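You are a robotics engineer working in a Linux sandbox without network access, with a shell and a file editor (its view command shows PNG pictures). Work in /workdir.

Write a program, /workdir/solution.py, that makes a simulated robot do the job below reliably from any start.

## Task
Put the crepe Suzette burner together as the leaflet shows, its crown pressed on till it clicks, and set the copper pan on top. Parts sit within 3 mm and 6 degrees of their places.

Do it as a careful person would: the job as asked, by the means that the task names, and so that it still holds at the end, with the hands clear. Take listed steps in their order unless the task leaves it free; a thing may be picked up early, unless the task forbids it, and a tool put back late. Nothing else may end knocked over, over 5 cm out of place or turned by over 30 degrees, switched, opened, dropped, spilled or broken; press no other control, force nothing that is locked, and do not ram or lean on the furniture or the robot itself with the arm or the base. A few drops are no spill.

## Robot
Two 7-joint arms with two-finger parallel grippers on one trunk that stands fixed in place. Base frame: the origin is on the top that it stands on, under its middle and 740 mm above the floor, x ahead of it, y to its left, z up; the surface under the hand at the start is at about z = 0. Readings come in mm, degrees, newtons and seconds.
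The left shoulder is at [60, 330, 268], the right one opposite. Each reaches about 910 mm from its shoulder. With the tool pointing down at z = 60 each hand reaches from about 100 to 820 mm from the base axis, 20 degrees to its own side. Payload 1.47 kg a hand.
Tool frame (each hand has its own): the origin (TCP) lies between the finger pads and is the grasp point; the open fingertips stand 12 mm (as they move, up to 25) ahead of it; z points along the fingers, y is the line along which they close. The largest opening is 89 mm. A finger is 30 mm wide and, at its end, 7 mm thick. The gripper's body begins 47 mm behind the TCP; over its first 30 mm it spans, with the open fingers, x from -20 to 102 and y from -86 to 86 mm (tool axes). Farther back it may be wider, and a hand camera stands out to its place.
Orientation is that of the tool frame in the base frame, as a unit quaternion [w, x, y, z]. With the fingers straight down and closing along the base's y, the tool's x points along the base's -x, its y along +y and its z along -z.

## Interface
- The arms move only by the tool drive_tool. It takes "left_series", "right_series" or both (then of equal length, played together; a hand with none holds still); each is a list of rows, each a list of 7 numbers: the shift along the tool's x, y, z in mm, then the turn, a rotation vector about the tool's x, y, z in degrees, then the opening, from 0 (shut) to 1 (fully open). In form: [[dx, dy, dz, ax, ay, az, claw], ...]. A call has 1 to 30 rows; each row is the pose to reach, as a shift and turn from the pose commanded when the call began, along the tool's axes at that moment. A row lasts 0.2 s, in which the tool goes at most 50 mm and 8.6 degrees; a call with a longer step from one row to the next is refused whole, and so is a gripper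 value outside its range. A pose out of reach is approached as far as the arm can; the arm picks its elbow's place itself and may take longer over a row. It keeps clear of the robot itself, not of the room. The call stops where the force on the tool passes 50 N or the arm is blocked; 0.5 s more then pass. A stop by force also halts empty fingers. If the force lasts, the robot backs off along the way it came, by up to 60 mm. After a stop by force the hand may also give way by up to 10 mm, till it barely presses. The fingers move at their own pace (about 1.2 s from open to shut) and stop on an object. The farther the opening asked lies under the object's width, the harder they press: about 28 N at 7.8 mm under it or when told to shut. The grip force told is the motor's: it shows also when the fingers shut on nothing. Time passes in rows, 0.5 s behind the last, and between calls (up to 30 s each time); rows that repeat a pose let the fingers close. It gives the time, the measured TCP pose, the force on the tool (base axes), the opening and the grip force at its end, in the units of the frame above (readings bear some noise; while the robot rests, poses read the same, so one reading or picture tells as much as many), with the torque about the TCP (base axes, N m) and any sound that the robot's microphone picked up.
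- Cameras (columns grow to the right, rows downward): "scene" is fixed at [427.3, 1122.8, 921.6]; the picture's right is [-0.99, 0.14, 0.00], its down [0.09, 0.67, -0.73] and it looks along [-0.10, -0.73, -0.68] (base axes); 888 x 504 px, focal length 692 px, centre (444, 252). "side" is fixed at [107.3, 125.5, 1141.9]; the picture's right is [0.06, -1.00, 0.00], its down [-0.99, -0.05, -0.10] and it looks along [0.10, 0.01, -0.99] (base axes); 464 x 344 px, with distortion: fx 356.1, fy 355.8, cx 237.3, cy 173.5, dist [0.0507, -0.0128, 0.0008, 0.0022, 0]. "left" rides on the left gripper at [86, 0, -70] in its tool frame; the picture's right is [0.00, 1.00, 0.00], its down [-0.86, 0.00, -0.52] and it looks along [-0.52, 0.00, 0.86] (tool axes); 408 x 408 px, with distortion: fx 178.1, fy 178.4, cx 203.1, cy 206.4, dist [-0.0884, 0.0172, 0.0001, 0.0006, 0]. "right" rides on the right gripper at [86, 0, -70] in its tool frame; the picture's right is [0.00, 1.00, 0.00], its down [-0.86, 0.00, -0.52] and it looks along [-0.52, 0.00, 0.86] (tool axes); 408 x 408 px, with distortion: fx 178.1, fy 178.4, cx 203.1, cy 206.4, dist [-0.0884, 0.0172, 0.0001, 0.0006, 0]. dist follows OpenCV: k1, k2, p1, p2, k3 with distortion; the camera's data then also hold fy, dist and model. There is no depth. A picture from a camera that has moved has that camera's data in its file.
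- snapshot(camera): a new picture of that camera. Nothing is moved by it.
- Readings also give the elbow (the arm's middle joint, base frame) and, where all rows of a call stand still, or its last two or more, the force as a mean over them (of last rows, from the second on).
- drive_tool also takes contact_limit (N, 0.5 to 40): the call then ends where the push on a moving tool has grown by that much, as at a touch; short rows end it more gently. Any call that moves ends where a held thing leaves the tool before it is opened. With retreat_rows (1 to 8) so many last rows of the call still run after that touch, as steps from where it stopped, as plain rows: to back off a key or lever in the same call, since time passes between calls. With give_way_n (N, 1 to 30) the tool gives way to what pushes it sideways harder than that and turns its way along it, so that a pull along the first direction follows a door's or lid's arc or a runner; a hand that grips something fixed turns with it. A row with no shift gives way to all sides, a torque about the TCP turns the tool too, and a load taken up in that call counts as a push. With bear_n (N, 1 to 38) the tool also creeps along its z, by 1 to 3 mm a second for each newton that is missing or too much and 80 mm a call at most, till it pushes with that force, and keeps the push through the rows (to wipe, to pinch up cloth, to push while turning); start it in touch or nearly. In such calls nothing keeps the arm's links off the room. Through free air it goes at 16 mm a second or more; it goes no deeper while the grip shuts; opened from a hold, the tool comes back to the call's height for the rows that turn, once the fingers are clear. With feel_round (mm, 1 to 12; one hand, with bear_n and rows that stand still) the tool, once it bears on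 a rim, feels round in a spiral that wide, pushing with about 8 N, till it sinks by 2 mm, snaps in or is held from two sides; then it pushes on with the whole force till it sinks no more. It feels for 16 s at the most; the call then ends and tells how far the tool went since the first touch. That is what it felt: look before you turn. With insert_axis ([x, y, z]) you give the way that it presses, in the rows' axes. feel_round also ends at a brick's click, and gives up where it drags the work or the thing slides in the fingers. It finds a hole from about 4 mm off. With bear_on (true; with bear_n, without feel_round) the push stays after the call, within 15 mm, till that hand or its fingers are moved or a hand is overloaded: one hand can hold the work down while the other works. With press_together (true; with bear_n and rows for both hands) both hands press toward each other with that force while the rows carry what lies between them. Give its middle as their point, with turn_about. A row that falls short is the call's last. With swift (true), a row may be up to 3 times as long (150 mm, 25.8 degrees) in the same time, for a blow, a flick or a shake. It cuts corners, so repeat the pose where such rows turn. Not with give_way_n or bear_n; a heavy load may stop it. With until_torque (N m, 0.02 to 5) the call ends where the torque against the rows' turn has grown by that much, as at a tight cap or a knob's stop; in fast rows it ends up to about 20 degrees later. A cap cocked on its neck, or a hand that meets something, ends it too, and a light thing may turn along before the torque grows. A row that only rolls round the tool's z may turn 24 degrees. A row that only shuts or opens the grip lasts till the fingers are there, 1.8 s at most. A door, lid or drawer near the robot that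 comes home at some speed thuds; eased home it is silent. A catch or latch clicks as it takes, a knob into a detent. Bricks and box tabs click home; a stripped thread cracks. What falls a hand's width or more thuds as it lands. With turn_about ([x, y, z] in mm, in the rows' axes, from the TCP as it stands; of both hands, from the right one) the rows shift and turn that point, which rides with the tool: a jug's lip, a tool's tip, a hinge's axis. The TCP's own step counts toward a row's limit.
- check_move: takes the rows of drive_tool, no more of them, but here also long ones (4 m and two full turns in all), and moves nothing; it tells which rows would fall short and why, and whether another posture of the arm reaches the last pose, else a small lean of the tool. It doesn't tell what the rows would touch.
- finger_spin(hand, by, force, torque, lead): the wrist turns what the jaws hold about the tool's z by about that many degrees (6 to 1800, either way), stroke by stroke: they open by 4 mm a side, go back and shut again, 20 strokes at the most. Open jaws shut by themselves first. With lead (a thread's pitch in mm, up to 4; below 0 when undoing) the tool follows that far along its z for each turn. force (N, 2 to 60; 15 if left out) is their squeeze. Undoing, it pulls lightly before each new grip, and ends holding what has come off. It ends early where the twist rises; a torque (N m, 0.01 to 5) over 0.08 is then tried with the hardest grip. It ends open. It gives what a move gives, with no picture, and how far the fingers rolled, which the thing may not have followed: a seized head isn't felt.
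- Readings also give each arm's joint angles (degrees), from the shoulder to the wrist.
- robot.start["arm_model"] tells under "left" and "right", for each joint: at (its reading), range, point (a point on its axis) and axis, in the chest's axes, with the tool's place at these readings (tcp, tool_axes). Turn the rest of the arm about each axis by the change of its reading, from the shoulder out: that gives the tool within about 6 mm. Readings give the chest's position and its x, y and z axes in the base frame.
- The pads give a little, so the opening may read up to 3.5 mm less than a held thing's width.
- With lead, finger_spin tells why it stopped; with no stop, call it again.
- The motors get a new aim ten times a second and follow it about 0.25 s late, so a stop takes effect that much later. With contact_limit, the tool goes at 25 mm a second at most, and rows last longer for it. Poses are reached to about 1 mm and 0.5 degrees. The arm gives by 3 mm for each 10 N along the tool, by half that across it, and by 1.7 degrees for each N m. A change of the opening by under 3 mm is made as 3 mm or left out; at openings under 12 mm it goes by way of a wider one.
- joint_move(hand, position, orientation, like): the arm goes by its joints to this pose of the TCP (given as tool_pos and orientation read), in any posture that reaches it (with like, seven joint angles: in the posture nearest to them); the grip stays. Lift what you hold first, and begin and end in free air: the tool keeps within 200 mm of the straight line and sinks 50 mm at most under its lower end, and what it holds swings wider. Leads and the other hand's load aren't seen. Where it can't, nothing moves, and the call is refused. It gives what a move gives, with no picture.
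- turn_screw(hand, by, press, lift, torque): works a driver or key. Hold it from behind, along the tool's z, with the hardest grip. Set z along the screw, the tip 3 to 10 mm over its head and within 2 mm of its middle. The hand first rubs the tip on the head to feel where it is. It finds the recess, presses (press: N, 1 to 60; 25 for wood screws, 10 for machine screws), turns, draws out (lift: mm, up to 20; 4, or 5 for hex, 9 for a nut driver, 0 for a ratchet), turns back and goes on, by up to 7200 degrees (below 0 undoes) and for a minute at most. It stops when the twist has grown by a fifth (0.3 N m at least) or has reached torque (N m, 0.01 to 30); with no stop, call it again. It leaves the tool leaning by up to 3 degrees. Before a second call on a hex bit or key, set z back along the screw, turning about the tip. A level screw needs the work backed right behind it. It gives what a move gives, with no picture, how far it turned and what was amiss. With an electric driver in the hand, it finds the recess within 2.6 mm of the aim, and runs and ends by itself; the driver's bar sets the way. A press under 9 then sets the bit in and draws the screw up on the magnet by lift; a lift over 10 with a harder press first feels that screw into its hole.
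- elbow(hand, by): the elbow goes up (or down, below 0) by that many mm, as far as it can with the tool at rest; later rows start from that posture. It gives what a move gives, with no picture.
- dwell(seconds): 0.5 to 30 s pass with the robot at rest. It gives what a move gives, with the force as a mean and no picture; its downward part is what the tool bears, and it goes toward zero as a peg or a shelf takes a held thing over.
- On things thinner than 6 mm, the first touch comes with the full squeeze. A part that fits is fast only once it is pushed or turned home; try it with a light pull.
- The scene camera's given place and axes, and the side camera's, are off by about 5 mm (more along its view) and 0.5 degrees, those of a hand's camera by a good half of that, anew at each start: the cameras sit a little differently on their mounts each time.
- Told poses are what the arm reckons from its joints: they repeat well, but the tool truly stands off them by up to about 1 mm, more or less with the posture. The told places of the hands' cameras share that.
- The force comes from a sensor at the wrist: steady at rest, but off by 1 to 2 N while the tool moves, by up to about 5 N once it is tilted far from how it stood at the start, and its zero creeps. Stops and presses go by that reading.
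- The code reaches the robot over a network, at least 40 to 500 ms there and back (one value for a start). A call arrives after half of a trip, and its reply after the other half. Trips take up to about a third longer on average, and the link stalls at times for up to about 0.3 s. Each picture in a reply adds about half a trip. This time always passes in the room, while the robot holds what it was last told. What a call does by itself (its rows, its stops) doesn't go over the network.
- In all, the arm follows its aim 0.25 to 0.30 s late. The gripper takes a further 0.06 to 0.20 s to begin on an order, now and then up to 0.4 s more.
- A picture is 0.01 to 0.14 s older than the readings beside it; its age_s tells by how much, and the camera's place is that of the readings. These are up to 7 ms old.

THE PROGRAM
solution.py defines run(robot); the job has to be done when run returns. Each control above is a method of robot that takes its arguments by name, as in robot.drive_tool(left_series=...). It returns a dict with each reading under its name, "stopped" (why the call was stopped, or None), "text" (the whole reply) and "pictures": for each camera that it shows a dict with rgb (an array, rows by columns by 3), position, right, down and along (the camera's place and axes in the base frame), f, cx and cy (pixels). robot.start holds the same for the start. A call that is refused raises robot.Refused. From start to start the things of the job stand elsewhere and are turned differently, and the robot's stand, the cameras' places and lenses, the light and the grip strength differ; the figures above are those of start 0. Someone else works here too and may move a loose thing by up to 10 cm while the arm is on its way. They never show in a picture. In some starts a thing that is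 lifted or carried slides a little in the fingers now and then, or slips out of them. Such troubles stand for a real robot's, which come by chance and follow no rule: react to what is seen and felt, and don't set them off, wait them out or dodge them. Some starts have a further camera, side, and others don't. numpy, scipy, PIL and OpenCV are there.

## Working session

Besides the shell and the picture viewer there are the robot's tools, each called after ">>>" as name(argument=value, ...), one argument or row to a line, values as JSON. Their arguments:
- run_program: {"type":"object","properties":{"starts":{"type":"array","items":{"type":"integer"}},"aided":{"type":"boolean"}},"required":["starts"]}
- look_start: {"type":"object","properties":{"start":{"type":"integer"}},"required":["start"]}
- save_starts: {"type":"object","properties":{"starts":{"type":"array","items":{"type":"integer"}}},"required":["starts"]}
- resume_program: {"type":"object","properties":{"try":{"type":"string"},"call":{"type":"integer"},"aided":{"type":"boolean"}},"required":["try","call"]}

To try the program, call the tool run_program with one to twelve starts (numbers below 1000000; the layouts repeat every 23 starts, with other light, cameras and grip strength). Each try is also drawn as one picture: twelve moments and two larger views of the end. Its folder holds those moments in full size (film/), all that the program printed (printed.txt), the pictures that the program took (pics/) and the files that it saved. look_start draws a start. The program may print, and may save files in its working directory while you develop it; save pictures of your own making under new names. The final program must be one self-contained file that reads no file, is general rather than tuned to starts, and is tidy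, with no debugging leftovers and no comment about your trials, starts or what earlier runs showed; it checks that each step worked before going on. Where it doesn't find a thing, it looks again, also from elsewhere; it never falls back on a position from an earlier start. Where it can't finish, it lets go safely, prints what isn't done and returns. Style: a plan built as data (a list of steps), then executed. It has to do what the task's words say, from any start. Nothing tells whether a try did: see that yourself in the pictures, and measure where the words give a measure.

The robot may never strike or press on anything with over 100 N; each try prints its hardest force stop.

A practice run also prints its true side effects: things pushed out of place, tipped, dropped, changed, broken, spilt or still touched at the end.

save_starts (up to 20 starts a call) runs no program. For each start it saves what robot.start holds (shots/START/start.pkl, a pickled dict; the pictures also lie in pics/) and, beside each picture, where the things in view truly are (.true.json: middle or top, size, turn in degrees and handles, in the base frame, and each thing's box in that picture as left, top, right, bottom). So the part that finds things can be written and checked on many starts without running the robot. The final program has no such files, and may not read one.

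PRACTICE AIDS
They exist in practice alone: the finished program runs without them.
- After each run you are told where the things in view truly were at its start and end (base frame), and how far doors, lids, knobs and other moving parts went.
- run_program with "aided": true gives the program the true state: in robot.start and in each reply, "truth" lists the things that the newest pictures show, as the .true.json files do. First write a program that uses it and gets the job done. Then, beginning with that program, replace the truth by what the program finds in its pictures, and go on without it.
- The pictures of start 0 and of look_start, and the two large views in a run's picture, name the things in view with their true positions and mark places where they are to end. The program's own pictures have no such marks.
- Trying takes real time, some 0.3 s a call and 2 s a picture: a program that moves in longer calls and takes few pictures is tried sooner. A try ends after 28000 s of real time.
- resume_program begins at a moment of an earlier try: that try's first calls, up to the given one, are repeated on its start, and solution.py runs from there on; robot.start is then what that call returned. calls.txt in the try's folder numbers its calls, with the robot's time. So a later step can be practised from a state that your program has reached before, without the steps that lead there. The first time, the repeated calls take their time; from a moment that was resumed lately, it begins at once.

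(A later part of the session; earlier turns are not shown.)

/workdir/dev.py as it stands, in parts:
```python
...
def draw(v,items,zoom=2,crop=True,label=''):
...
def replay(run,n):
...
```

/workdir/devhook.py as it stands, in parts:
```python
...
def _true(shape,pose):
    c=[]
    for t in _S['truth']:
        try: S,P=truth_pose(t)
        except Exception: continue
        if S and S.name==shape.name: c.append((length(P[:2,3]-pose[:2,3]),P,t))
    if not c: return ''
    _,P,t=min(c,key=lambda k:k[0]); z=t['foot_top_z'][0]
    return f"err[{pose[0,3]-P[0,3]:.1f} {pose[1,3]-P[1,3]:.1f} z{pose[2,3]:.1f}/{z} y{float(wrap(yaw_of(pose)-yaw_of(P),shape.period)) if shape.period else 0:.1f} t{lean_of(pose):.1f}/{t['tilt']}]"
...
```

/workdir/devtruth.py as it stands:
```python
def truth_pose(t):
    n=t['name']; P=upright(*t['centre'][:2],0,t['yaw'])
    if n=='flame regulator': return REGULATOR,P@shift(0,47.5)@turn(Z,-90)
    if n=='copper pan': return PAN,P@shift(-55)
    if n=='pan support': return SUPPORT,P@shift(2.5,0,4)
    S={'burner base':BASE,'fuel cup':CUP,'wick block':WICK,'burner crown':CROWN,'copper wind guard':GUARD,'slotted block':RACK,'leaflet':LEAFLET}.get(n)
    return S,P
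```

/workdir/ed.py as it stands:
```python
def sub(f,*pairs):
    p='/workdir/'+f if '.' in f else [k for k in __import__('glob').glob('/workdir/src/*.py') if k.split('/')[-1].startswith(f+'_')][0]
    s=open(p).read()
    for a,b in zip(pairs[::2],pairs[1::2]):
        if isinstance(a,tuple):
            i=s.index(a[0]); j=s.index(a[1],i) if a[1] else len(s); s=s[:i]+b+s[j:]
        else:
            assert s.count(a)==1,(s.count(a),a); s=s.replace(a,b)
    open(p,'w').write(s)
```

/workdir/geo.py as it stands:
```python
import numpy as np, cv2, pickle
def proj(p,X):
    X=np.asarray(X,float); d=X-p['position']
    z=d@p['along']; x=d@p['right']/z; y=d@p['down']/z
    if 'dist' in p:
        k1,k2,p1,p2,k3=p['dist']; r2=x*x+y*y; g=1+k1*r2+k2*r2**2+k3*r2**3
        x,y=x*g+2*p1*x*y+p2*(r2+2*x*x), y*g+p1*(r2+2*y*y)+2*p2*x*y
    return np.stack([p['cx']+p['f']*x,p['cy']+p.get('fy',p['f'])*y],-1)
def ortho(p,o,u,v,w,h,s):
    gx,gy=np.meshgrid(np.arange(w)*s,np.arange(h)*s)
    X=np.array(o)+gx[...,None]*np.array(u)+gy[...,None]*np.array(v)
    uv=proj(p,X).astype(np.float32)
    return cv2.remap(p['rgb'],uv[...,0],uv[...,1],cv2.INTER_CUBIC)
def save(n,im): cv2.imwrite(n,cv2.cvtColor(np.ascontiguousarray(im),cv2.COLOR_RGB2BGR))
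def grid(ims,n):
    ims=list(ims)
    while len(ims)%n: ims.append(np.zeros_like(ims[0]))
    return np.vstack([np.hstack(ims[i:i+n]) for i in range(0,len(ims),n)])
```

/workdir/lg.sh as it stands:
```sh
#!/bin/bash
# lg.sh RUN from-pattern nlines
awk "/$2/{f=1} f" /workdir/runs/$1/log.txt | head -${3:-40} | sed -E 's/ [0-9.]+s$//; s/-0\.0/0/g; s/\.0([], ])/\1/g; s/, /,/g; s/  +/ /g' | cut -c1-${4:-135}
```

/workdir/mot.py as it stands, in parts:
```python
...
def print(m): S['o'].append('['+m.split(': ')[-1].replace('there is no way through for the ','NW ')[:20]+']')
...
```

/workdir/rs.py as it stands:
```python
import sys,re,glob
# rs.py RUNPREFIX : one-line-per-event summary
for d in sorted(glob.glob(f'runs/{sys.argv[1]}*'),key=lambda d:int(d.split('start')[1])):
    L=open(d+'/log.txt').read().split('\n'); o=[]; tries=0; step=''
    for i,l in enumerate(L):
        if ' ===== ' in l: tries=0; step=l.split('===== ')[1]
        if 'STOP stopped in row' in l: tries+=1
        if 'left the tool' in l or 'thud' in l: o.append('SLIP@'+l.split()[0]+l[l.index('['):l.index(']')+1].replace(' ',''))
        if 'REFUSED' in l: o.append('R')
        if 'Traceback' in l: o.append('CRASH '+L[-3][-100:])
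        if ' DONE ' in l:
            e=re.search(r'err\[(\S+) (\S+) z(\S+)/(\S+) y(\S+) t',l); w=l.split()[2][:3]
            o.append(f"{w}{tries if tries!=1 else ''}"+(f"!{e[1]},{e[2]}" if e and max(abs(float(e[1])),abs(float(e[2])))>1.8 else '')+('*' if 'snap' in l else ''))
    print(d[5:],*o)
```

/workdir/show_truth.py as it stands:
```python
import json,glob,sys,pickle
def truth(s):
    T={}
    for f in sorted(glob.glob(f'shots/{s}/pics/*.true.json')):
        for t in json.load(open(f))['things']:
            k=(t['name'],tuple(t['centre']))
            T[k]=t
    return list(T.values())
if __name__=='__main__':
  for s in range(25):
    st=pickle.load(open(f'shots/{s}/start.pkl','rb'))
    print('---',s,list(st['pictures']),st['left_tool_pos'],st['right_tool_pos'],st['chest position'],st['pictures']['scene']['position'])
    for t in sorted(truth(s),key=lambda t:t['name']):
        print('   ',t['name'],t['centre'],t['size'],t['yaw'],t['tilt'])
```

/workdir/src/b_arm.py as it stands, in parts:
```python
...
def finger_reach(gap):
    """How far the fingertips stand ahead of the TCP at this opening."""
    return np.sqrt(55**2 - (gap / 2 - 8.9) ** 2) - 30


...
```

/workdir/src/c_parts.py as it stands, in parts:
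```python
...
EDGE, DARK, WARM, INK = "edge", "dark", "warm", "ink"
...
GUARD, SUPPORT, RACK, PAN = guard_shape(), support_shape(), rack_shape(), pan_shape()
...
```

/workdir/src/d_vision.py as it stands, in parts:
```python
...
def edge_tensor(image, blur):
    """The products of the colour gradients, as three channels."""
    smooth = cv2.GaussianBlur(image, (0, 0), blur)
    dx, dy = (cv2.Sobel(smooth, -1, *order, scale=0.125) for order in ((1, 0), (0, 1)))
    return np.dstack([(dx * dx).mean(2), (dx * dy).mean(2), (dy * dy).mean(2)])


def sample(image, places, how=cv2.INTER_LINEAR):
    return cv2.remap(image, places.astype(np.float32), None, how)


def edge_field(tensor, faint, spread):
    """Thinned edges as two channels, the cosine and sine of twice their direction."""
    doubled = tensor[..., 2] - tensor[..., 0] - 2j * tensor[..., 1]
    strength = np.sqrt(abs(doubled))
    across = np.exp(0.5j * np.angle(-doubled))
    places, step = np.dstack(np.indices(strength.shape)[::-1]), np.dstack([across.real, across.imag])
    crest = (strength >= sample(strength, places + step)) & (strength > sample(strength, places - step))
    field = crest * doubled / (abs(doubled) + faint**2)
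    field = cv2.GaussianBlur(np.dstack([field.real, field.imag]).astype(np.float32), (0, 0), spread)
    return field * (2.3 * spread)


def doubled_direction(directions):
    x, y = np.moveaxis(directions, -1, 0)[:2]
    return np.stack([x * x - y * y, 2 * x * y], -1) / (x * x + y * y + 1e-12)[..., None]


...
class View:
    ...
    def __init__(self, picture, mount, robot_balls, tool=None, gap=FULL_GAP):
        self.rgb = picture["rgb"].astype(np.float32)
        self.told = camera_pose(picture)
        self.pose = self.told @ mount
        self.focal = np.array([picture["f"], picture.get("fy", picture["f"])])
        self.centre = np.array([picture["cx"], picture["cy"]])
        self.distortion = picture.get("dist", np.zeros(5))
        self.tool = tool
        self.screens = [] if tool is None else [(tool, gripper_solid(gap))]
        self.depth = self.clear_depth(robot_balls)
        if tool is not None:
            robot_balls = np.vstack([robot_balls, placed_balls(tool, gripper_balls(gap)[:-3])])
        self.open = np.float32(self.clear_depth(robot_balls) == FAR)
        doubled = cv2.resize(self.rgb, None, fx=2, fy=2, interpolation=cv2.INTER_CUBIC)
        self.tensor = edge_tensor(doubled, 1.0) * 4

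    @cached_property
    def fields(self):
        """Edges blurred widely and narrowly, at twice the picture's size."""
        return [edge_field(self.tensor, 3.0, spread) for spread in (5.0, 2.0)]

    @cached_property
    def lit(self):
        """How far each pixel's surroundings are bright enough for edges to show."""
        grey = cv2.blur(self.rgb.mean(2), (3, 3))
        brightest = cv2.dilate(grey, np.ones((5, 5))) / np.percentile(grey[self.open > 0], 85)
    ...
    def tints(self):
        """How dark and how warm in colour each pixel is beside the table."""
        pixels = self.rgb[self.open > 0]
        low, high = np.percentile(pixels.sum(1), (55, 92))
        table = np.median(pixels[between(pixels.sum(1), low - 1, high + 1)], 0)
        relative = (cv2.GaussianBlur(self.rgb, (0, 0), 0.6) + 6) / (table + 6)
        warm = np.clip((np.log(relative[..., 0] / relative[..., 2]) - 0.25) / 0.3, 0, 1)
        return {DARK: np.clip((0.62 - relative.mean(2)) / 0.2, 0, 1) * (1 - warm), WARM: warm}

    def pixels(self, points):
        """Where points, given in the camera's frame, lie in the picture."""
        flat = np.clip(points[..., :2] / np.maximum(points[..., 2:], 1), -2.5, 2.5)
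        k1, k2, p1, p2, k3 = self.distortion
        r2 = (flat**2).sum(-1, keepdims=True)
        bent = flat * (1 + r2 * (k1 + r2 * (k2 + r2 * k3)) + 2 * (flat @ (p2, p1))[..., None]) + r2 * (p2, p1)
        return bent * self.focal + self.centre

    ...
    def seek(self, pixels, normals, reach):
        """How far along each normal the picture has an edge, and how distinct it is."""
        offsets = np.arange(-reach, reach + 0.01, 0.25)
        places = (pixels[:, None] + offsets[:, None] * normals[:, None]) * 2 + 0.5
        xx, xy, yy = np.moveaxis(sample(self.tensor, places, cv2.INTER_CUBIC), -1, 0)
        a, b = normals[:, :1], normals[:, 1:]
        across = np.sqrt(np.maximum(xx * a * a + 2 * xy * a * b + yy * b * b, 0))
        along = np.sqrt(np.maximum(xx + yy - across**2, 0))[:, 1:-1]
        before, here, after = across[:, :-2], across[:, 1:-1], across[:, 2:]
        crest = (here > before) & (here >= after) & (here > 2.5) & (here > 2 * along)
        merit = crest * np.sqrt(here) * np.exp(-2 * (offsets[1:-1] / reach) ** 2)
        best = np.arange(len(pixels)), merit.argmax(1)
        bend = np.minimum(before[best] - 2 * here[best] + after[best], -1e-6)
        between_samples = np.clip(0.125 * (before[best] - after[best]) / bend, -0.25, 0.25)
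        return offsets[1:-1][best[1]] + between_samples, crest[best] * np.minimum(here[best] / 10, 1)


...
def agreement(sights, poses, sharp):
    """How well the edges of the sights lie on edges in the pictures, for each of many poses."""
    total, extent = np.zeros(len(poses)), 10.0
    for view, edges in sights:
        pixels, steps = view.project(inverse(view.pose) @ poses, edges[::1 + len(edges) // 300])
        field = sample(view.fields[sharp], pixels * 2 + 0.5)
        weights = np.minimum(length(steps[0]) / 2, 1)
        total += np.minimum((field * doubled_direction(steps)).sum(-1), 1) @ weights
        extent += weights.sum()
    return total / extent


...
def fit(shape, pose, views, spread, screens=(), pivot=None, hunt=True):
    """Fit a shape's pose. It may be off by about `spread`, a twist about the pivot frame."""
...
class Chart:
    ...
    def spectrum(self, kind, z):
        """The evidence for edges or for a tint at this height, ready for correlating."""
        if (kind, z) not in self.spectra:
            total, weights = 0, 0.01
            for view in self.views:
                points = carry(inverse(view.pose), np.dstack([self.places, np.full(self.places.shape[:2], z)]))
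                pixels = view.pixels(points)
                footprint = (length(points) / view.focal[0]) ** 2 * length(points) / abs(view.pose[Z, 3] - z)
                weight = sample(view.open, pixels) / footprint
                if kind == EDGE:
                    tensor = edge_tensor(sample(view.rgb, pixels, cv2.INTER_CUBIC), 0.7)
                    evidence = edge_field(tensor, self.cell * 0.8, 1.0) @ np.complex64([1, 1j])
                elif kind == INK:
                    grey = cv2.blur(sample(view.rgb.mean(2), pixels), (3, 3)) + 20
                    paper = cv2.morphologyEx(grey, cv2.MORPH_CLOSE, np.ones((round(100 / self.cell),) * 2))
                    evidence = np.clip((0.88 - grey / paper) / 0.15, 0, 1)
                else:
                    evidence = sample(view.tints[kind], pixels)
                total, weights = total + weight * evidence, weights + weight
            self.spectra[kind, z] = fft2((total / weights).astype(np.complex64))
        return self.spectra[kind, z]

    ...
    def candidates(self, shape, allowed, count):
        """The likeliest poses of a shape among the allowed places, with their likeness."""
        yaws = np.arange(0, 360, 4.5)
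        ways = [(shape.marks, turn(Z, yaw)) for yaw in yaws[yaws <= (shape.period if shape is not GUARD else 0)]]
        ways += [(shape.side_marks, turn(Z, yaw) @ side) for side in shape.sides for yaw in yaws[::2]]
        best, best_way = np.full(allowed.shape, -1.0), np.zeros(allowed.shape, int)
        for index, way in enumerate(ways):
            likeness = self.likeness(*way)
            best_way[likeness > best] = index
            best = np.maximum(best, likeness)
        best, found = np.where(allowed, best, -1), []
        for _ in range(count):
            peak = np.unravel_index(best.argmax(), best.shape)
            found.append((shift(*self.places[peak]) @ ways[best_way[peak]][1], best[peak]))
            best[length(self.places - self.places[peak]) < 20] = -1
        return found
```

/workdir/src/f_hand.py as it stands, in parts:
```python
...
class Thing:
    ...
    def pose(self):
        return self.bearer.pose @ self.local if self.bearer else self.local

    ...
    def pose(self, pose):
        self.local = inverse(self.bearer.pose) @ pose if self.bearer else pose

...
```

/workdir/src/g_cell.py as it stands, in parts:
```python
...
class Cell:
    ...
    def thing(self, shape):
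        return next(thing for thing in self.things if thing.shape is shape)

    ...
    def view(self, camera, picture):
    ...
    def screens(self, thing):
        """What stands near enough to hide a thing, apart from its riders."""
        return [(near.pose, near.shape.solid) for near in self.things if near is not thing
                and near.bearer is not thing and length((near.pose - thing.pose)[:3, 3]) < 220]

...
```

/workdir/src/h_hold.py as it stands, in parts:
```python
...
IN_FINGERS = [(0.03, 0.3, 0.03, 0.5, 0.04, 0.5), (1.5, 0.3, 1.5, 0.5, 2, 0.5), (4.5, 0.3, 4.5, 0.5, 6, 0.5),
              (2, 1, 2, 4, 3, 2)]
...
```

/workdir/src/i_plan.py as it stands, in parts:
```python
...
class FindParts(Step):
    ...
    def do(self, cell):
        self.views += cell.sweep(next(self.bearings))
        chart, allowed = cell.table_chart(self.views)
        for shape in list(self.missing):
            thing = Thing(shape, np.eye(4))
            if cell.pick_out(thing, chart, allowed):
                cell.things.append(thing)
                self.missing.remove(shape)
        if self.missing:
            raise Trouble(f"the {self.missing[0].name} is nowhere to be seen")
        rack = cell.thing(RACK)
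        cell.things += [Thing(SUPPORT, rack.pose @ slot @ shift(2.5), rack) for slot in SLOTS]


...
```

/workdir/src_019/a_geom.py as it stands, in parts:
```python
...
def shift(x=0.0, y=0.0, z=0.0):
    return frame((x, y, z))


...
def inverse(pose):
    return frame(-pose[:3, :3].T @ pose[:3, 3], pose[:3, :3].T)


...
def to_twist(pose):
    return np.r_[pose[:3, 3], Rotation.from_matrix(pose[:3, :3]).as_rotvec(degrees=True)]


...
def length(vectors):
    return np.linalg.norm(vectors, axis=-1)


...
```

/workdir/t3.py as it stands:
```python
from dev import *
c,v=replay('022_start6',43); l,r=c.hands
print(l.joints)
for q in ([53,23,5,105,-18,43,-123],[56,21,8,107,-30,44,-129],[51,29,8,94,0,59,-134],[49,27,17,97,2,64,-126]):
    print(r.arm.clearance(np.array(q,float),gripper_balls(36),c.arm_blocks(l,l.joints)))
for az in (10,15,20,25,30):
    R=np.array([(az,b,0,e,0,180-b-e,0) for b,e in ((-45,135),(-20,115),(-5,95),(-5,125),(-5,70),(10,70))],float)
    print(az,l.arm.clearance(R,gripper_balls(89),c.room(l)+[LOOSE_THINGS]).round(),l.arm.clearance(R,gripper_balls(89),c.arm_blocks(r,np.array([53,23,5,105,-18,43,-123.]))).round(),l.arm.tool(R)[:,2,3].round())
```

>>> run_program(
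  starts=[4,10,11,13,15,16,17,18,19,20,21,22],
  aided=true,
)

```text
start 4: the simulator could not run this start; take another

start 10: the program ran to its end; ended at 684 s after 305 calls; force stops 0; side effects: none; picture: runs/023_start10/film.png
truly, at the start (base frame, mm): burner base middle [404.0, 157.0, 36.0], turned -54.0 degrees; fuel cup middle [232.0, 235.0, 18.0], turned 68.0 degrees; wick block middle [403.0, 645.0, 27.0], turned -116.0 degrees; flame regulator middle [491.0, 439.0, 8.0], turned -160.0 degrees; copper wind guard middle [179.0, -31.0, 42.0], turned -146.0 degrees; pan support middle [278.0, 384.0, 29.0], turned -85.0 degrees; pan support middle [323.0, 388.0, 29.0], turned -85.0 degrees; pan support middle [367.0, 392.0, 29.0], turned -85.0 degrees; copper pan middle [358.0, -331.0, 22.0], turned -75.0 degrees; burner crown middle [250.0, 492.0, 7.0], turned 33.0 degrees; slotted block middle [323.0, 386.0, 8.0], turned -85.0 degrees; leaflet middle [674.0, 159.0, 133.0], turned -89.0 degrees
truly, at the end (base frame, mm): burner base middle [404.0, 157.0, 36.0], turned -54.0 degrees; fuel cup middle [404.0, 157.0, 42.0], turned 77.0 degrees; wick block middle [405.0, 156.0, 55.0], turned 174.0 degrees; flame regulator middle [366.0, 129.0, 72.0], turned -54.0 degrees; copper wind guard middle [404.0, 157.0, 58.0], turned -54.0 degrees; pan support middle [353.0, 180.0, 95.0], turned 157.0 degrees; pan support middle [411.0, 101.0, 95.0], turned -84.0 degrees; pan support middle [449.0, 190.0, 95.0], turned 36.0 degrees; copper pan middle [438.0, 114.0, 134.0], turned -53.0 degrees; burner crown middle [404.0, 157.0, 57.0], turned -21.0 degrees; slotted block middle [323.0, 386.0, 8.0], turned -85.0 degrees
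The burner is put together and the pan is on top.

start 11: the program ran to its end; ended at 706 s after 307 calls; force stops 0; side effects: none; picture: runs/023_start11/film.png
truly, at the start (base frame, mm): burner base middle [364.0, 155.0, 36.0], turned 93.0 degrees; fuel cup middle [122.0, 134.0, 18.0], turned -29.0 degrees; wick block middle [163.0, 482.0, 27.0], turned -89.0 degrees; flame regulator middle [207.0, 239.0, 8.0], turned 179.0 degrees; copper wind guard middle [180.0, -46.0, 42.0], turned -112.0 degrees; pan support middle [349.0, 325.0, 29.0], turned -90.0 degrees; pan support middle [394.0, 325.0, 29.0], turned -90.0 degrees; pan support middle [439.0, 325.0, 29.0], turned -90.0 degrees; copper pan middle [326.0, -387.0, 22.0], turned -177.0 degrees; burner crown middle [364.0, 424.0, 7.0], turned 37.0 degrees; slotted block middle [394.0, 323.0, 8.0], turned -90.0 degrees; leaflet middle [602.0, 19.0, 133.0], turned -87.0 degrees; bag of sugar middle [657.0, 620.0, 69.0], turned -100.0 degrees
truly, at the end (base frame, mm): burner base middle [364.0, 155.0, 36.0], turned 93.0 degrees; wick block middle [365.0, 155.0, 55.0], turned -131.0 degrees; flame regulator middle [413.0, 158.0, 72.0], turned 94.0 degrees; copper wind guard middle [363.0, 155.0, 58.0], turned 94.0 degrees; pan support middle [395.0, 109.0, 95.0], turned -55.0 degrees; pan support middle [308.0, 151.0, 95.0], turned -176.0 degrees; pan support middle [389.0, 205.0, 95.0], turned 64.0 degrees; copper pan middle [362.0, 210.0, 134.0], turned 94.0 degrees; burner crown middle [364.0, 155.0, 57.0], turned -18.0 degrees; leaflet middle [602.0, 19.0, 133.0], turned -87.0 degrees; slotted block middle [394.0, 323.0, 8.0], turned -90.0 degrees
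The burner is put together and the pan is on top.

start 13: the program ran to its end; ended at 821 s after 388 calls; force stops 0; side effects: none; picture: runs/023_start13/film.png
truly, at the start (base frame, mm): burner base middle [263.0, -211.0, 36.0], turned -176.0 degrees; fuel cup middle [-22.0, -180.0, 18.0], turned 42.0 degrees; wick block middle [61.0, -117.0, 27.0], turned -118.0 degrees; flame regulator middle [343.0, 27.0, 8.0], turned -3.0 degrees; copper wind guard middle [487.0, -135.0, 42.0], turned -141.0 degrees; pan support middle [75.0, 118.0, 29.0], turned -39.0 degrees; pan support middle [104.0, 153.0, 29.0], turned -39.0 degrees; pan support middle [132.0, 188.0, 29.0], turned -39.0 degrees; copper pan middle [622.0, -350.0, 22.0], turned -32.0 degrees; burner crown middle [174.0, 288.0, 7.0], turned 6.0 degrees; leaflet middle [572.0, 100.0, 133.0], turned -46.0 degrees
truly, at the end (base frame, mm): burner base middle [263.0, -211.0, 36.0], turned -176.0 degrees; fuel cup middle [263.0, -211.0, 42.0], turned 158.0 degrees; wick block middle [263.0, -212.0, 55.0], turned -100.0 degrees; flame regulator middle [260.0, -165.0, 72.0], turned -177.0 degrees; copper wind guard middle [263.0, -211.0, 58.0], turned -176.0 degrees; pan support middle [267.0, -267.0, 95.0], turned -87.0 degrees; pan support middle [212.0, -186.0, 95.0], turned 152.0 degrees; pan support middle [309.0, -180.0, 95.0], turned 34.0 degrees; copper pan middle [208.0, -214.0, 134.0], turned -176.0 degrees; burner crown middle [263.0, -211.0, 57.0], turned 51.0 degrees; bag of sugar middle [168.0, 549.0, 69.0], turned -55.0 degrees
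set the fuel cup in the base's ring: the fuel cup is not where it was
set pan support 2 in its notch: the pan support is not where it was
set the pan on top: the copper pan is not where it was
The burner is put together and the pan is on top.

start 15: the simulator could not run this start; take another

start 16: the simulator could not run this start; take another

start 17: the program did not end by itself; ended at 27 s after 20 calls; force stops 0; side effects: none; picture: runs/023_start17/film.png
truly, at the start (base frame, mm): burner base middle [375.0, 144.0, 36.0], turned -11.0 degrees; fuel cup middle [196.0, 268.0, 18.0], turned 87.0 degrees; wick block middle [143.0, 559.0, 27.0], turned 11.0 degrees; flame regulator middle [392.0, 302.0, 8.0], turned 98.0 degrees; copper wind guard middle [186.0, 56.0, 42.0], turned -100.0 degrees; pan support middle [369.0, 506.0, 29.0], turned -121.0 degrees; pan support middle [407.0, 483.0, 29.0], turned -121.0 degrees; pan support middle [445.0, 459.0, 29.0], turned -121.0 degrees; copper pan middle [403.0, -290.0, 22.0], turned -79.0 degrees; burner crown middle [224.0, 457.0, 7.0], turned 32.0 degrees; leaflet middle [658.0, 163.0, 133.0], turned -90.0 degrees; slotted block middle [406.0, 481.0, 8.0], turned -121.0 degrees
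truly, at the end (base frame, mm): burner base middle [375.0, 144.0, 36.0], turned -11.0 degrees; fuel cup middle [196.0, 268.0, 18.0], turned 87.0 degrees; wick block middle [143.0, 559.0, 27.0], turned 11.0 degrees; flame regulator middle [392.0, 302.0, 8.0], turned 98.0 degrees; copper wind guard middle [186.0, 56.0, 42.0], turned -100.0 degrees; pan support middle [369.0, 506.0, 29.0], turned -121.0 degrees; pan support middle [407.0, 483.0, 29.0], turned -121.0 degrees; pan support middle [445.0, 459.0, 29.0], turned -121.0 degrees; copper pan middle [403.0, -290.0, 22.0], turned -79.0 degrees; burner crown middle [224.0, 457.0, 7.0], turned 32.0 degrees; slotted block middle [406.0, 481.0, 8.0], turned -121.0 degrees

start 18: the program ran to its end; ended at 910 s after 440 calls; force stops 0; side effects: none; picture: runs/023_start18/film.png
truly, at the start (base frame, mm): burner base middle [284.0, -241.0, 36.0], turned -49.0 degrees; fuel cup middle [151.0, -155.0, 18.0], turned 145.0 degrees; wick block middle [208.0, -80.0, 27.0], turned -100.0 degrees; flame regulator middle [332.0, -27.0, 8.0], turned 73.0 degrees; copper wind guard middle [429.0, -397.0, 42.0], turned -135.0 degrees; pan support middle [128.0, -23.0, 29.0], turned -40.0 degrees; pan support middle [156.0, 12.0, 29.0], turned -40.0 degrees; pan support middle [185.0, 46.0, 29.0], turned -40.0 degrees; copper pan middle [570.0, -602.0, 22.0], turned -106.0 degrees; burner crown middle [69.0, -103.0, 7.0], turned -157.0 degrees; leaflet middle [622.0, -34.0, 133.0], turned -43.0 degrees; slotted block middle [158.0, 10.0, 8.0], turned -40.0 degrees
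truly, at the end (base frame, mm): burner base middle [284.0, -241.0, 36.0], turned -49.0 degrees; fuel cup middle [285.0, -242.0, 42.0], turned 110.0 degrees; wick block middle [284.0, -243.0, 55.0], turned -88.0 degrees; flame regulator middle [248.0, -275.0, 72.0], turned -49.0 degrees; copper wind guard middle [285.0, -241.0, 58.0], turned -47.0 degrees; pan support middle [232.0, -224.0, 95.0], turned 162.0 degrees; pan support middle [326.0, -202.0, 95.0], turned 43.0 degrees; pan support middle [298.0, -295.0, 95.0], turned -77.0 degrees; copper pan middle [322.0, -286.0, 134.0], turned -49.0 degrees; burner crown middle [285.0, -242.0, 57.0], turned -175.0 degrees; bag of sugar middle [238.0, 408.0, 69.0], turned -55.0 degrees; slotted block middle [158.0, 10.0, 8.0], turned -39.0 degrees
set pan support 1 in its notch: the pan support does not sit right
set pan support 1 in its notch: the pan support is not where it was
set pan support 1 in its notch: the right hand cannot reach the place
set the pan on top: the copper pan is not where it was
The burner is put together and the pan is on top.

start 19: the program did not end by itself; ended at 30 s after 20 calls; force stops 0; side effects: none; picture: runs/023_start19/film.png
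truly, at the start (base frame, mm): burner base middle [177.0, 119.0, 36.0], turned -168.0 degrees; fuel cup middle [574.0, 434.0, 18.0], turned 92.0 degrees; wick block middle [252.0, 329.0, 27.0], turned -27.0 degrees; flame regulator middle [367.0, -23.0, 8.0], turned -14.0 degrees; copper wind guard middle [187.0, -96.0, 42.0], turned 66.0 degrees; pan support middle [344.0, 292.0, 29.0], turned -53.0 degrees; pan support middle [380.0, 319.0, 29.0], turned -53.0 degrees; pan support middle [416.0, 346.0, 29.0], turned -53.0 degrees; copper pan middle [313.0, -364.0, 22.0], turned -163.0 degrees; burner crown middle [114.0, 509.0, 7.0], turned -100.0 degrees; leaflet middle [621.0, 18.0, 133.0], turned -92.0 degrees; slotted block middle [381.0, 317.0, 8.0], turned -53.0 degrees; bag of sugar middle [657.0, 620.0, 69.0], turned -100.0 degrees
truly, at the end (base frame, mm): burner base middle [177.0, 119.0, 36.0], turned -168.0 degrees; fuel cup middle [574.0, 434.0, 18.0], turned 92.0 degrees; wick block middle [252.0, 329.0, 27.0], turned -27.0 degrees; flame regulator middle [367.0, -23.0, 8.0], turned -14.0 degrees; copper wind guard middle [187.0, -96.0, 42.0], turned 66.0 degrees; pan support middle [344.0, 292.0, 29.0], turned -53.0 degrees; pan support middle [380.0, 319.0, 29.0], turned -53.0 degrees; pan support middle [416.0, 346.0, 29.0], turned -53.0 degrees; copper pan middle [313.0, -364.0, 22.0], turned -163.0 degrees; burner crown middle [114.0, 509.0, 7.0], turned -100.0 degrees; slotted block middle [381.0, 317.0, 8.0], turned -53.0 degrees

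start 20: the simulator could not run this start; take another

start 21: the simulator could not run this start; take another

start 22: the program did not end by itself; ended at 28 s after 18 calls; force stops 0; side effects: none; picture: runs/023_start22/film.png
truly, at the start (base frame, mm): burner base middle [205.0, 101.0, 36.0], turned -108.0 degrees; fuel cup middle [217.0, 500.0, 18.0], turned 20.0 degrees; wick block middle [472.0, 192.0, 27.0], turned -125.0 degrees; flame regulator middle [420.0, -28.0, 8.0], turned -98.0 degrees; copper wind guard middle [188.0, -102.0, 42.0], turned -159.0 degrees; pan support middle [357.0, 331.0, 29.0], turned -88.0 degrees; pan support middle [402.0, 333.0, 29.0], turned -88.0 degrees; pan support middle [447.0, 335.0, 29.0], turned -88.0 degrees; copper pan middle [437.0, -369.0, 22.0], turned -158.0 degrees; burner crown middle [407.0, 445.0, 7.0], turned 60.0 degrees; slotted block middle [402.0, 331.0, 8.0], turned -88.0 degrees; leaflet middle [631.0, 124.0, 133.0], turned -90.0 degrees
truly, at the end (base frame, mm): burner base middle [205.0, 101.0, 36.0], turned -108.0 degrees; fuel cup middle [217.0, 500.0, 18.0], turned 20.0 degrees; wick block middle [472.0, 192.0, 27.0], turned -125.0 degrees; flame regulator middle [420.0, -28.0, 8.0], turned -98.0 degrees; copper wind guard middle [188.0, -102.0, 42.0], turned -159.0 degrees; pan support middle [357.0, 331.0, 29.0], turned -88.0 degrees; pan support middle [402.0, 333.0, 29.0], turned -88.0 degrees; pan support middle [447.0, 335.0, 29.0], turned -88.0 degrees; copper pan middle [437.0, -369.0, 22.0], turned -158.0 degrees; burner crown middle [407.0, 445.0, 7.0], turned 60.0 degrees; slotted block middle [402.0, 331.0, 8.0], turned -88.0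 degrees
```

```bash
cd /workdir; free -m; df -h /workdir /tmp | cat; ls runs | grep 023; for s in 17 19 22; do echo == $s; ls runs/023_start$s | tr '\n' ' '; cat runs/023_start$s/printed.txt | tail -5; tail -3 runs/023_start$s/log.txt | cut -c1-150; tail -2 runs/023_start$s/calls.txt | cut -c1-200; done; cat /sys/fs/cgroup/memory.max /sys/fs/cgroup/memory.events /sys/fs/cgroup/memory.peak 2>/dev/null; dmesg 2>/dev/null | tail -5
```

```text
               total        used        free      shared  buff/cache   available
Mem:            3984         345        3591          13         271        3639
Swap:              0           0           0
Filesystem      Size  Used Avail Use% Mounted on
/dev/vda        252G  4.4G   77G   6% /
/dev/vda        252G  4.4G   77G   6% /
023_start10
023_start11
023_start13
023_start15
023_start16
023_start17
023_start18
023_start19
023_start20
023_start21
023_start22
023_start4
== 17
calls.txt film film.png log.txt pics printed.txt solution.py v1.pkl v10.pkl v11.pkl v12.pkl v2.pkl v3.pkl v4.pkl v5.pkl v6.pkl v7.pkl v8.pkl v9.pkl 26 joint r [202.7, -533.0, 342.8] F [-0.0, 0.0, 0.0] gap 88.8 q [-53, -45, -1, 135, -1, 90, 1] dq 1.6  
26   cand base l0.77 [380.0, 142.5] err[5.0 -1.5 z0.0/0.0 y-2.5 t0.0/0]
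26   fit base v[5, 6, 7, 8, 9, 10, 11, 12] s0.59 e3248 d[-2.6, 0.7, -3.0, -0.0, -0.0, 2.4] err[2.7 -0.2 z-3.0/0.0 y-0.1 t0.0/0] 9.4s
19 26.5 s snapshot
20 27.0 s snapshot
== 19
calls.txt film film.png log.txt pics printed.txt solution.py v1.pkl v10.pkl v11.pkl v12.pkl v2.pkl v3.pkl v4.pkl v5.pkl v6.pkl v7.pkl v8.pkl v9.pkl 29 joint r [203.0, -533.6, 342.7] F [0.0, 0.0, 0.0] gap 88.8 q [-54, -45, -1, 135, -1, 90, 1] dq 1.3  
29   cand base l0.76 [180.0, 120.0] err[3.0 1.0 z0.0/0.0 y1.5 t0.0/0]
29   fit base v[5, 6, 7, 8, 9, 10, 11, 12] s0.46 e2997 d[-1.2, -2.9, -0.3, -0.0, -0.0, -1.0] err[3.5 4.1 z-0.3/0.0 y0.5 t0.0/0] 6.9s
19 29.6 s snapshot
20 30.1 s snapshot
== 22
calls.txt film film.png log.txt pics printed.txt solution.py v1.pkl v10.pkl v11.pkl v12.pkl v2.pkl v3.pkl v4.pkl v5.pkl v6.pkl v7.pkl v8.pkl v9.pkl 25 joint r [272.8, -479.9, 330.4] F [-0.0, 0.0, 0.0] gap 88.8 q [-12, -53, -14, 142, -13, 83, 14] dq 0.76  
27 joint r [202.6, -533.7, 342.6] F [0.0, 0.0, 0.0] gap 88.8 q [-54, -45, -1, 135, -1, 90, 1] dq 1.4  
27   cand base l0.77 [207.5, 100.0] err[2.5 -1.0 z0.0/0.0 y0.0 t0.0/0]
17 27.5 s snapshot
18 27.9 s snapshot
```

```bash
cd /workdir; cp -r src src_023; cat > t1.py <<'EOF'
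from ed import sub
sub('d',
('def edge_field(tensor','def doubled_direction'),
'''def edge_fields(tensor, faint, spreads):
    """Thinned edges as two channels, the cosine and sine of twice their direction, blurred by each spread."""
    doubled = tensor[..., 2] - tensor[..., 0] - 2j * tensor[..., 1]
    strength, across = np.sqrt(abs(doubled)), np.angle(-doubled) / 2
    places = np.dstack(np.indices(strength.shape, np.float32)[::-1])
    step = np.dstack([np.cos(across), np.sin(across)])
    crest = (strength >= sample(strength, places + step)) & (strength > sample(strength, places - step))
    doubled *= crest / (strength**2 + faint**2)
    field = np.dstack([doubled.real, doubled.imag])
    return [cv2.GaussianBlur(field, (0, 0), spread) * (2.3 * spread) for spread in spreads]


''',
'''        self.rgb = picture["rgb"].astype(np.float32)
''','''        self.rgb = np.asarray(picture["rgb"], np.uint8)
''',
('''        doubled = cv2.resize(self.rgb''','''    @cached_property
    def lit'''),
'''        self.zoom = 1 if tool is None else 2
        enlarged = cv2.resize(np.float32(self.rgb), None, fx=self.zoom, fy=self.zoom, interpolation=cv2.INTER_CUBIC)
        self.tensor = edge_tensor(enlarged, self.zoom / 2) * self.zoom**2

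    @cached_property
    def fields(self):
        """Edges blurred widely and narrowly."""
        return [cv2.resize(field, self.rgb.shape[1::-1], interpolation=cv2.INTER_AREA)
                for field in edge_fields(self.tensor, 3.0, (2.5 * self.zoom, self.zoom))]

''',
'''        relative = (cv2.GaussianBlur(self.rgb, (0, 0), 0.6) + 6) / (table + 6)
''','''        relative = (cv2.GaussianBlur(np.float32(self.rgb), (0, 0), 0.6) + 6) / np.float32(table + 6)
''',
'''* 2 + 0.5
        xx, xy''','''* self.zoom + (self.zoom - 1) / 2
        xx, xy''',
'''sample(view.fields[sharp], pixels * 2 + 0.5)''','''sample(view.fields[sharp], pixels)''',
'''                    tensor = edge_tensor(sample(view.rgb, pixels, cv2.INTER_CUBIC), 0.7)
                    evidence = edge_field(tensor, self.cell * 0.8, 1.0) @ np.complex64([1, 1j])
''','''                    tensor = edge_tensor(sample(np.float32(view.rgb), pixels, cv2.INTER_CUBIC), 0.7)
                    evidence = edge_fields(tensor, self.cell * 0.8, [1.0])[0] @ np.complex64([1, 1j])
''',
'''        best, found = np.where(allowed, best, -1), []
''','''        self.spectra.clear()
        best, found = np.where(allowed, best, -1), []
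''')
sub('i',
'''        rack = cell.thing(RACK)
        cell.things +=''','''        self.views.clear()
        rack = cell.thing(RACK)
        cell.things +=''')
EOF
python t1.py; python -c "import numpy; print(numpy.__version__)"; OMP_NUM_THREADS=1 python t3.py
```

```text
2.3.5
import 99 98 0.4
views 200 182 1.0
burner base True [377.64 143.79] 301 266 6.6
copper pan True [ 394.83 -237.06] 335 268 11.3
wind guard True [187.98  55.59] 336 268 14.9
slotted block True [408.42 483.79] 339 268 18.6
burner crown True [225.6  459.47] 339 268 20.4
wick block True [144.79 560.63] 339 268 23.8
flame regulator True [348.18 297.11] 345 268 28.7
fuel cup True [198.91 268.98] 345 268 31.3
```

```bash
cd /workdir; cat > t1.py <<'EOF'
from ed import sub
sub('d',
('''        self.focal = np.array''','''        self.tool = tool'''),
'''        self.focal = np.float32([picture["f"], picture.get("fy", picture["f"])])
        self.centre = np.float32([picture["cx"], picture["cy"]])
        self.distortion = np.float32(picture.get("dist", np.zeros(5)))
''',
'''        bent = flat * (1 + r2 * (k1 + r2 * (k2 + r2 * k3)) + 2 * (flat @ (p2, p1))[..., None]) + r2 * (p2, p1)
''','''        skew = np.array([p2, p1])
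        bent = flat * (1 + r2 * (k1 + r2 * (k2 + r2 * k3)) + 2 * (flat @ skew)[..., None]) + r2 * skew
''',
'''        r2 = (flat**2).sum(-1, keepdims=True)
''','''        r2 = flat[..., :1] ** 2 + flat[..., 1:] ** 2
''',
('''            total, weights = 0, 0.01''','''                if kind == EDGE'''),
'''            total, weights = 0, 0.01
            plane = np.float32(np.dstack([self.places, np.full(self.places.shape[:2], z)]))
            for view in self.views:
                points = cv2.transform(plane, inverse(view.pose)[:3])
                pixels = view.pixels(points)
                footprint = length(points) ** 3 / float(view.focal[0] ** 2 * abs(view.pose[Z, 3] - z))
                weight = sample(view.open, pixels) / footprint
''',
'''    return np.dstack([(dx * dx).mean(2), (dx * dy).mean(2), (dy * dy).mean(2)])
''','''    return np.dstack([(a * b) @ np.full(3, 1 / 3, np.float32) for a, b in ((dx, dx), (dx, dy), (dy, dy))])
''')
EOF
python t1.py;  OMP_NUM_THREADS=1 python t3.py; cat bench.py | head -40
```

```text
import 99 98 0.4
views 199 182 0.7
burner base True [377.64 143.79] 274 251 4.6
copper pan True [ 394.83 -237.06] 318 234 7.3
wind guard True [187.98  55.59] 318 234 9.5
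slotted block True [408.42 483.79] 318 234 11.6
burner crown True [225.6  459.47] 318 234 12.8
wick block True [144.79 560.63] 318 249 14.8
flame regulator True [348.18 297.11] 318 234 18.6
fuel cup True [198.91 268.98] 318 234 20.4
from dev import *
def cases():
    seen=set()
    for f in sorted(glob.glob('fails/*.pkl')):
        side,ends,balls,room=pickle.load(open(f,'rb')); room=[Block(**b) for b in room]; a=ARMS['left' if side>0 else 'right']
        k=tuple(ends.round().ravel())
        if k in seen: continue
        seen.add(k); yield f[11:-4],a,ends,balls,room
if __name__=='__main__':
  last=None
  for n,a,ends,balls,room in cases():
    key=(n.split('_')[0],tuple(ends[0].round()))
    if key==last: continue
    last=key
    o=[]
    for q in ends:
        cen,r=a.balls(q,balls); d=[(k.distance(cen)-r).min() if k.least<0 else 99 for k in room]; i=int(np.argmin(d))
        o.append(f"{q.round().astype(int).tolist()} c{a.clearance(q,balls,room):.0f} b{i}r{room[i].radius:.0f}h{room[i].height:.0f}:{d[i]:.0f}".replace(', ',','))
    print(n,'L' if a.side>0 else 'R',len(balls),*o)
```

```bash
cd /workdir; python rs.py 023 | cut -c1-200; ./lg.sh 023_start18 'set pan support 1' 150 150 | grep -v "plain\|fit support.*d\[[^]]*\].*XX" | awk '!/fit support/ || c++%4==0' | sed -n 1,95p
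```

```text
023_start4
023_start10 cup5 blo cro* reg gua sup sup4 sup pan
023_start11 cup2 blo cro3 reg!-1.3,2.1 gua sup sup!2.4,1.1 sup pan
023_start13 SLIP@80[-23.2,-179.6,112.6] cup2 blo cro* reg gua sup4 SLIP@574[211.3,9.1,66.0] sup sup SLIP@750[590.1,-348.7,45.9] pan
023_start15
023_start16
023_start17
023_start18 cup blo cro* reg gua SLIP@506[209.9,-47.5,68.0] sup14 sup R sup pan2
023_start19
023_start20
023_start21
023_start22
371 ===== set pan support 1 in its notch
371 --- choice left cost 3.43 grasp 0 tilt 0.0
377 joint r [455.7,-280.9,245] F [0,0,0] gap 16.8 q [7,-19,3,135,-7,58,-67] dq 0.65 
380 joint r [274.1,-635.7,361.4] F [0,0,-1] gap 16.8 q [-53,-20,-2,115,-1,85,1] dq 2.2 
382 drive l [299.8,265.3,342.6] F [0,0,0] gap 22 
386 joint l [172.5,-4.1,162.9] F [0,0,0] gap 22 q [71,-18,1,146,0,51,-148] dq 0.42 
386 fit block v[73] s0.84 e635 d[0.8,0.8,0.2,0,0,-0.1] err[-0.4 0.1 z0.2/0 y0.4 t0.0/0]
391 drive l [175,-4.3,97.5] F [0,0,0] gap 22 
391 fit support v[74] s0.84 e107 d[0.4,0,-0.4,0,0,0.3] err[0.6 -1.1 z3.7/4 y0.6 t0.1/0]
394 drive l [175.1,-4.9,52.2] F [0,0,0] gap 22 
396 drive l [175.1,-4.9,52.3] F [0,0,0] gap 7.6 
396 fit support v[75] s0.77 e52 d[0.3,-0.1,0.7,0.2,-0.3,0.3] err[0.5 -0.2 z4.2/4 y-0.1 t0.5/0]
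396 held z 3.53 off [-0.2,-0.2,0.4,-0.2,0,-0.1]
399 drive l [175.4,-5,80.6] F [0,0,-2] gap 7.6 
399 fit support v[76] s0.71 e68 d[0.3,0.4,-12.1,0.1,-13.1,0.4] err[0 0.9 z19.3/13 y0.2 t13.1/1]
399 held z 19.35 off [11.1,0.2,9,-0.4,-13.1,-0.5]
403 drive l [175.5,-5,163.4] F [1,0,-2] gap 7.6 
408 joint l [269.9,-30.4,70.7] F [0,0,-1] gap 7.6 q [62,12,-6,129,12,50,-154] dq 0.86 
409 joint l [324.3,-88.9,71] F [0,0,-1] gap 7.6 q [58,24,-4,112,12,55,-146] dq 0.25 
411 joint l [329.9,-144.4,176.6] F [0,0,-1] gap 7.6 q [53,20,3,99,12,65,-115] dq 1.91 
413 joint l [352.7,-180.1,185.5] F [1,0,-2] gap 7.6 q [55,23,1,95,15,61,-90] dq 0.76 
413 fit support v[77] s0.80 e63 d[9.2,-0.5,-10.9,-0.4,-3.1,-0.4] err[3.5 2.7 z120.2/118 y0.1 t3.0/13]
413 held z 128.27 off [7.9,0,10.7,-0.3,-14.5,-0.3]
413 fit base v[77] s0.86 e1238 d[0.8,0.8,0.3,0,0,-0.3] err[0.1 -0.6 z0.3/0 y-0.1 t0.0/0]
416 drive l [352.4,-182.8,164.3] F [0,0,-1] gap 7.6 
416 fit support v[78] s0.78 e63 d[3.2,0.4,-5.9,0.7,-1.1,-0.2] err[1.5 2.2 z101.3/97 y0 t1.7/14]
416 held z 107.22 off [7.9,-0.1,10.7,-0.4,-14.5,-0.2]
416 fit base v[78] s0.87 e1184 d[0,0.1,0.4,0,0,0.1] err[0.2 -0.6 z0.4/0 y0 t0.0/0]
420 drive l [353.7,-182.5,146.8] F [1,0,-1] gap 7.6 STOP stopped in row 10 (left hand): the force on the tool changed 
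420 fit support v[79] s0.73 e63 d[3.4,0.1,-3.3,0.3,-1.3,-0.1] err[2 1.9 z86.5/80 y0 t1.0/17]
420 held z 86.52 off [5,-0.2,12.8,-0.3,-15.9,0.1]
423 drive l [349.5,-183.2,149.6] F [1,0,-2] gap 7.6 
424 drive l [350.7,-183.7,147.3] F [1,0,-2] gap 7.6 STOP stopped in row 4 (left hand): the force on the tool changed 
424 fit support v[80] s0.66 e64 d[-4.4,-0.3,-1.3,-0.3,7.4,0.5] err[-1.1 -1.3 z86.4/81 y-0.2 t7.3/19]
424 held z 87.7 off [5,-0.2,12.8,-0.3,-15.9,0.1]
427 drive l [351.7,-183.8,150.7] F [0,0,-2] gap 7.6 
429 drive l [352.5,-184.6,146.7] F [1,0,-1] gap 7.6 STOP stopped in row 5 (left hand): the force on the tool changed 
429 fit support v[81] s0.71 e65 d[-5.4,-0.4,-0.4,-0.5,8.7,0.2] err[-1.8 -2.2 z86.9/80 y0.3 t8.8/19]
429 held z 85.78 off [3.2,-0.2,13.8,-0.2,-16,0]
432 drive l [349.9,-183.3,150.6] F [0,0,-2] gap 7.6 
434 drive l [351.4,-184.1,147] F [1,0,-1] gap 7.6 STOP stopped in row 5 (left hand): the force on the tool changed 
434 fit support v[82] s0.61 e54 d[4.1,-0.5,-12.7,0.2,2.5,0.8] err[6.4 4.5 z73.4/80 y0.9 t2.5/19]
434 held z 86.07 off [3.2,-0.2,13.8,-0.3,-16,0.1]
436 drive l [347.3,-185.1,150.6] F [1,-1,-2] gap 7.6 
438 drive l [348.6,-184.5,147.9] F [2,0,0] gap 7.6 STOP stopped in row 5 (left hand): the force on the tool changed 
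438 fit support v[83] s0.55 e55 d[4.2,-0.6,-12.6,0.1,2.5,0.8] err[7.2 4.8 z74.0/81 y0.2 t2.5/19]
438 held z 86.65 off [3.2,-0.3,13.8,-0.2,-16,0.1]
440 drive l [351.8,-183.5,151] F [0,0,-2] gap 7.6 
442 drive l [352.9,-183.2,146.3] F [1,1,-1] gap 7.6 STOP stopped in row 5 (left hand): the force on the tool changed 
442 fit support v[84] s0.70 e66 d[-7.5,-0.2,1.6,-0.2,9.4,0.3] err[-2.5 -2.8 z87.2/80 y-0.4 t9.8/19]
442 held z 85.62 off [3.2,-0.2,13.8,-0.2,-16,0]
445 drive l [346.7,-186,150.7] F [1,0,-2] gap 7.6 
447 drive l [347.4,-186.1,148.4] F [1,0,0] gap 7.6 STOP stopped in row 4 (left hand): the force on the tool changed 
447 fit support v[85] s0.42 e53 d[4,0.1,-12.6,0.3,2.8,0.5] err[6.1 5.1 z74.6/81 y-0.1 t2.6/19]
447 held z 87.11 off [3.2,-0.2,13.8,-0.2,-16,0.1]
450 drive l [348.5,-183.5,151.7] F [0,0,-2] gap 7.6 
452 drive l [349.3,-183.2,147.2] F [2,0,0] gap 7.6 STOP stopped in row 5 (left hand): the force on the tool changed 
452 fit support v[86] s0.68 e60 d[0.2,0,0.1,0,-0.2,0] err[3.9 2.3 z86.4/81 y-0.1 t0.4/19]
452 held z 86.22 off [3.2,-0.2,13.8,-0.3,-16,0]
454 drive l [350.3,-186.2,150.5] F [0,0,-2] gap 7.6 
456 drive l [351.3,-186.4,147.5] F [1,0,0] gap 7.6 STOP stopped in row 5 (left hand): the force on the tool changed 
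456 fit support v[87] s0.64 e54 d[3.9,-0.6,-12.7,0.2,3.3,0.9] err[6.3 4 z73.7/81 y0.1 t3.2/19]
456 held z 86.47 off [3.2,-0.3,13.8,-0.3,-16,0]
459 drive l [352.5,-181.5,151.8] F [1,0,-2] gap 7.6 
461 drive l [353.1,-181.8,145.9] F [1,0,0] gap 7.6 STOP stopped in row 5 (left hand): the force on the tool changed 
461 fit support v[88] s0.70 e59 d[-0.1,-0.1,-0.4,0,-0.2,0.3] err[3.6 2.4 z84.9/79 y-0.5 t0.3/20]
461 held z 85.21 off [3.2,-0.2,13.8,-0.2,-16,0]
464 drive l [346.2,-187.5,150] F [0,0,-2] gap 7.6 
466 drive l [344.2,-189.9,132.8] F [-2,-1,0] gap 7.6 STOP stopped in row 9 (left hand): the force on the tool changed 
466 fit support v[89] s0.55 e56 d[-3.6,-0.3,1.2,-0.4,4.9,-0.1] err[0.8 -0.6 z73.0/66 y-0.8 t5.2/20]
466 held z 71.8 off [3.2,-0.3,13.8,-0.1,-16,0.1]
469 drive l [346.6,-187.9,132.8] F [0,0,0] gap 20 
471 drive l [346.4,-188.4,177.5] F [0,0,-1] gap 20 
473 drive l [347,-187.7,227.7] F [1,0,-1] gap 20 
473 fit base v[90,91] s0.67 e2475 d[-0.2,0.2,0.3,-0.1,0,0.8] err[0.3 -0.3 z0.3/0 y0.8 t0.1/0]
473 PRINT set pan support 1 in its notch: the pan support does not sit right
473 --- choice right cost 2.06 grasp 8 tilt 15.0
478 joint l [300.2,266.1,342.5] F [1,0,-1] gap 20 q [14,-45,1,135,1,90,-1] dq 1.4 
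480 drive r [274.1,-635.7,361.5] F [0,0,0] gap 22 
483 joint r [306.2,-220.6,226.5] F [0,0,0] gap 22 q [26,-30,0,144,-3,78,-15] dq 0.77 
483 fit base v[92] s0.69 e1248 d[-0.7,-1,0.4,0,0,0] err[-1 -0.4 z0.4/0 y0.8 t0.0/0]
488 drive r [305.9,-221.1,160.6] F [0,0,0] gap 22 
488 fit support v[93] s0.48 e131 d[-2.8,0.2,0.1,0,-0.1,0.1] err[8.4 9.1 z65.3/64 y0.1 t3.9/1]
492 drive r [303.2,-223.2,116.1] F [0,0,0] gap 22 
494 drive r [303.1,-223.2,116.2] F [0,0,0] gap 7.6 
```

```bash
cd /workdir; cat > t3.py <<'EOF'
from dev import *
ims=[]
for n in (75,76,77,79):
    c,v=replay('023_start18',n); h=[h for h in c.hands if h.load][0]; part=h.load
    if n==75: local=part.local
    P0=h.pose@local; pivot=h.pose@shift(z=finger_reach(h.gap)-10)
    print(n,[ (t['middle'],t['tilt'],t['foot_top_z']) for t in v.p['truth'] if 'support' in t['name'] and length(np.subtract(t['middle'],P0[:3,3]))<45])
    best=None
    for dz in (0,5,10,15,20,25):
        f=fit(SUPPORT,P0@shift(z=-dz),[v],IN_FINGERS[1],c.screens(part),pivot); print('  ',dz,round(f.score,2),round(f.extent),to_twist(inverse(P0)@f.pose).round(1))
        if best is None or f.score>best.score: best=f
    ims.append(draw(v,[(SUPPORT,best.pose,[])],3,False)[250:1000,400:830])
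save('v/a.png',np.hstack(ims)) if 0 else cv2.imwrite('v/a.png',np.hstack(ims)[...,::-1])
EOF
python t3.py
```

```text
Traceback (most recent call last):
  File "/workdir/t3.py", line 7, in <module>
    print(n,[ (t['middle'],t['tilt'],t['foot_top_z']) for t in v.p['truth'] if 'support' in t['name'] and length(np.subtract(t['middle'],P0[:3,3]))<45])
                                                                                                                             ~^^^^^^^^^^
KeyError: 'middle'
```

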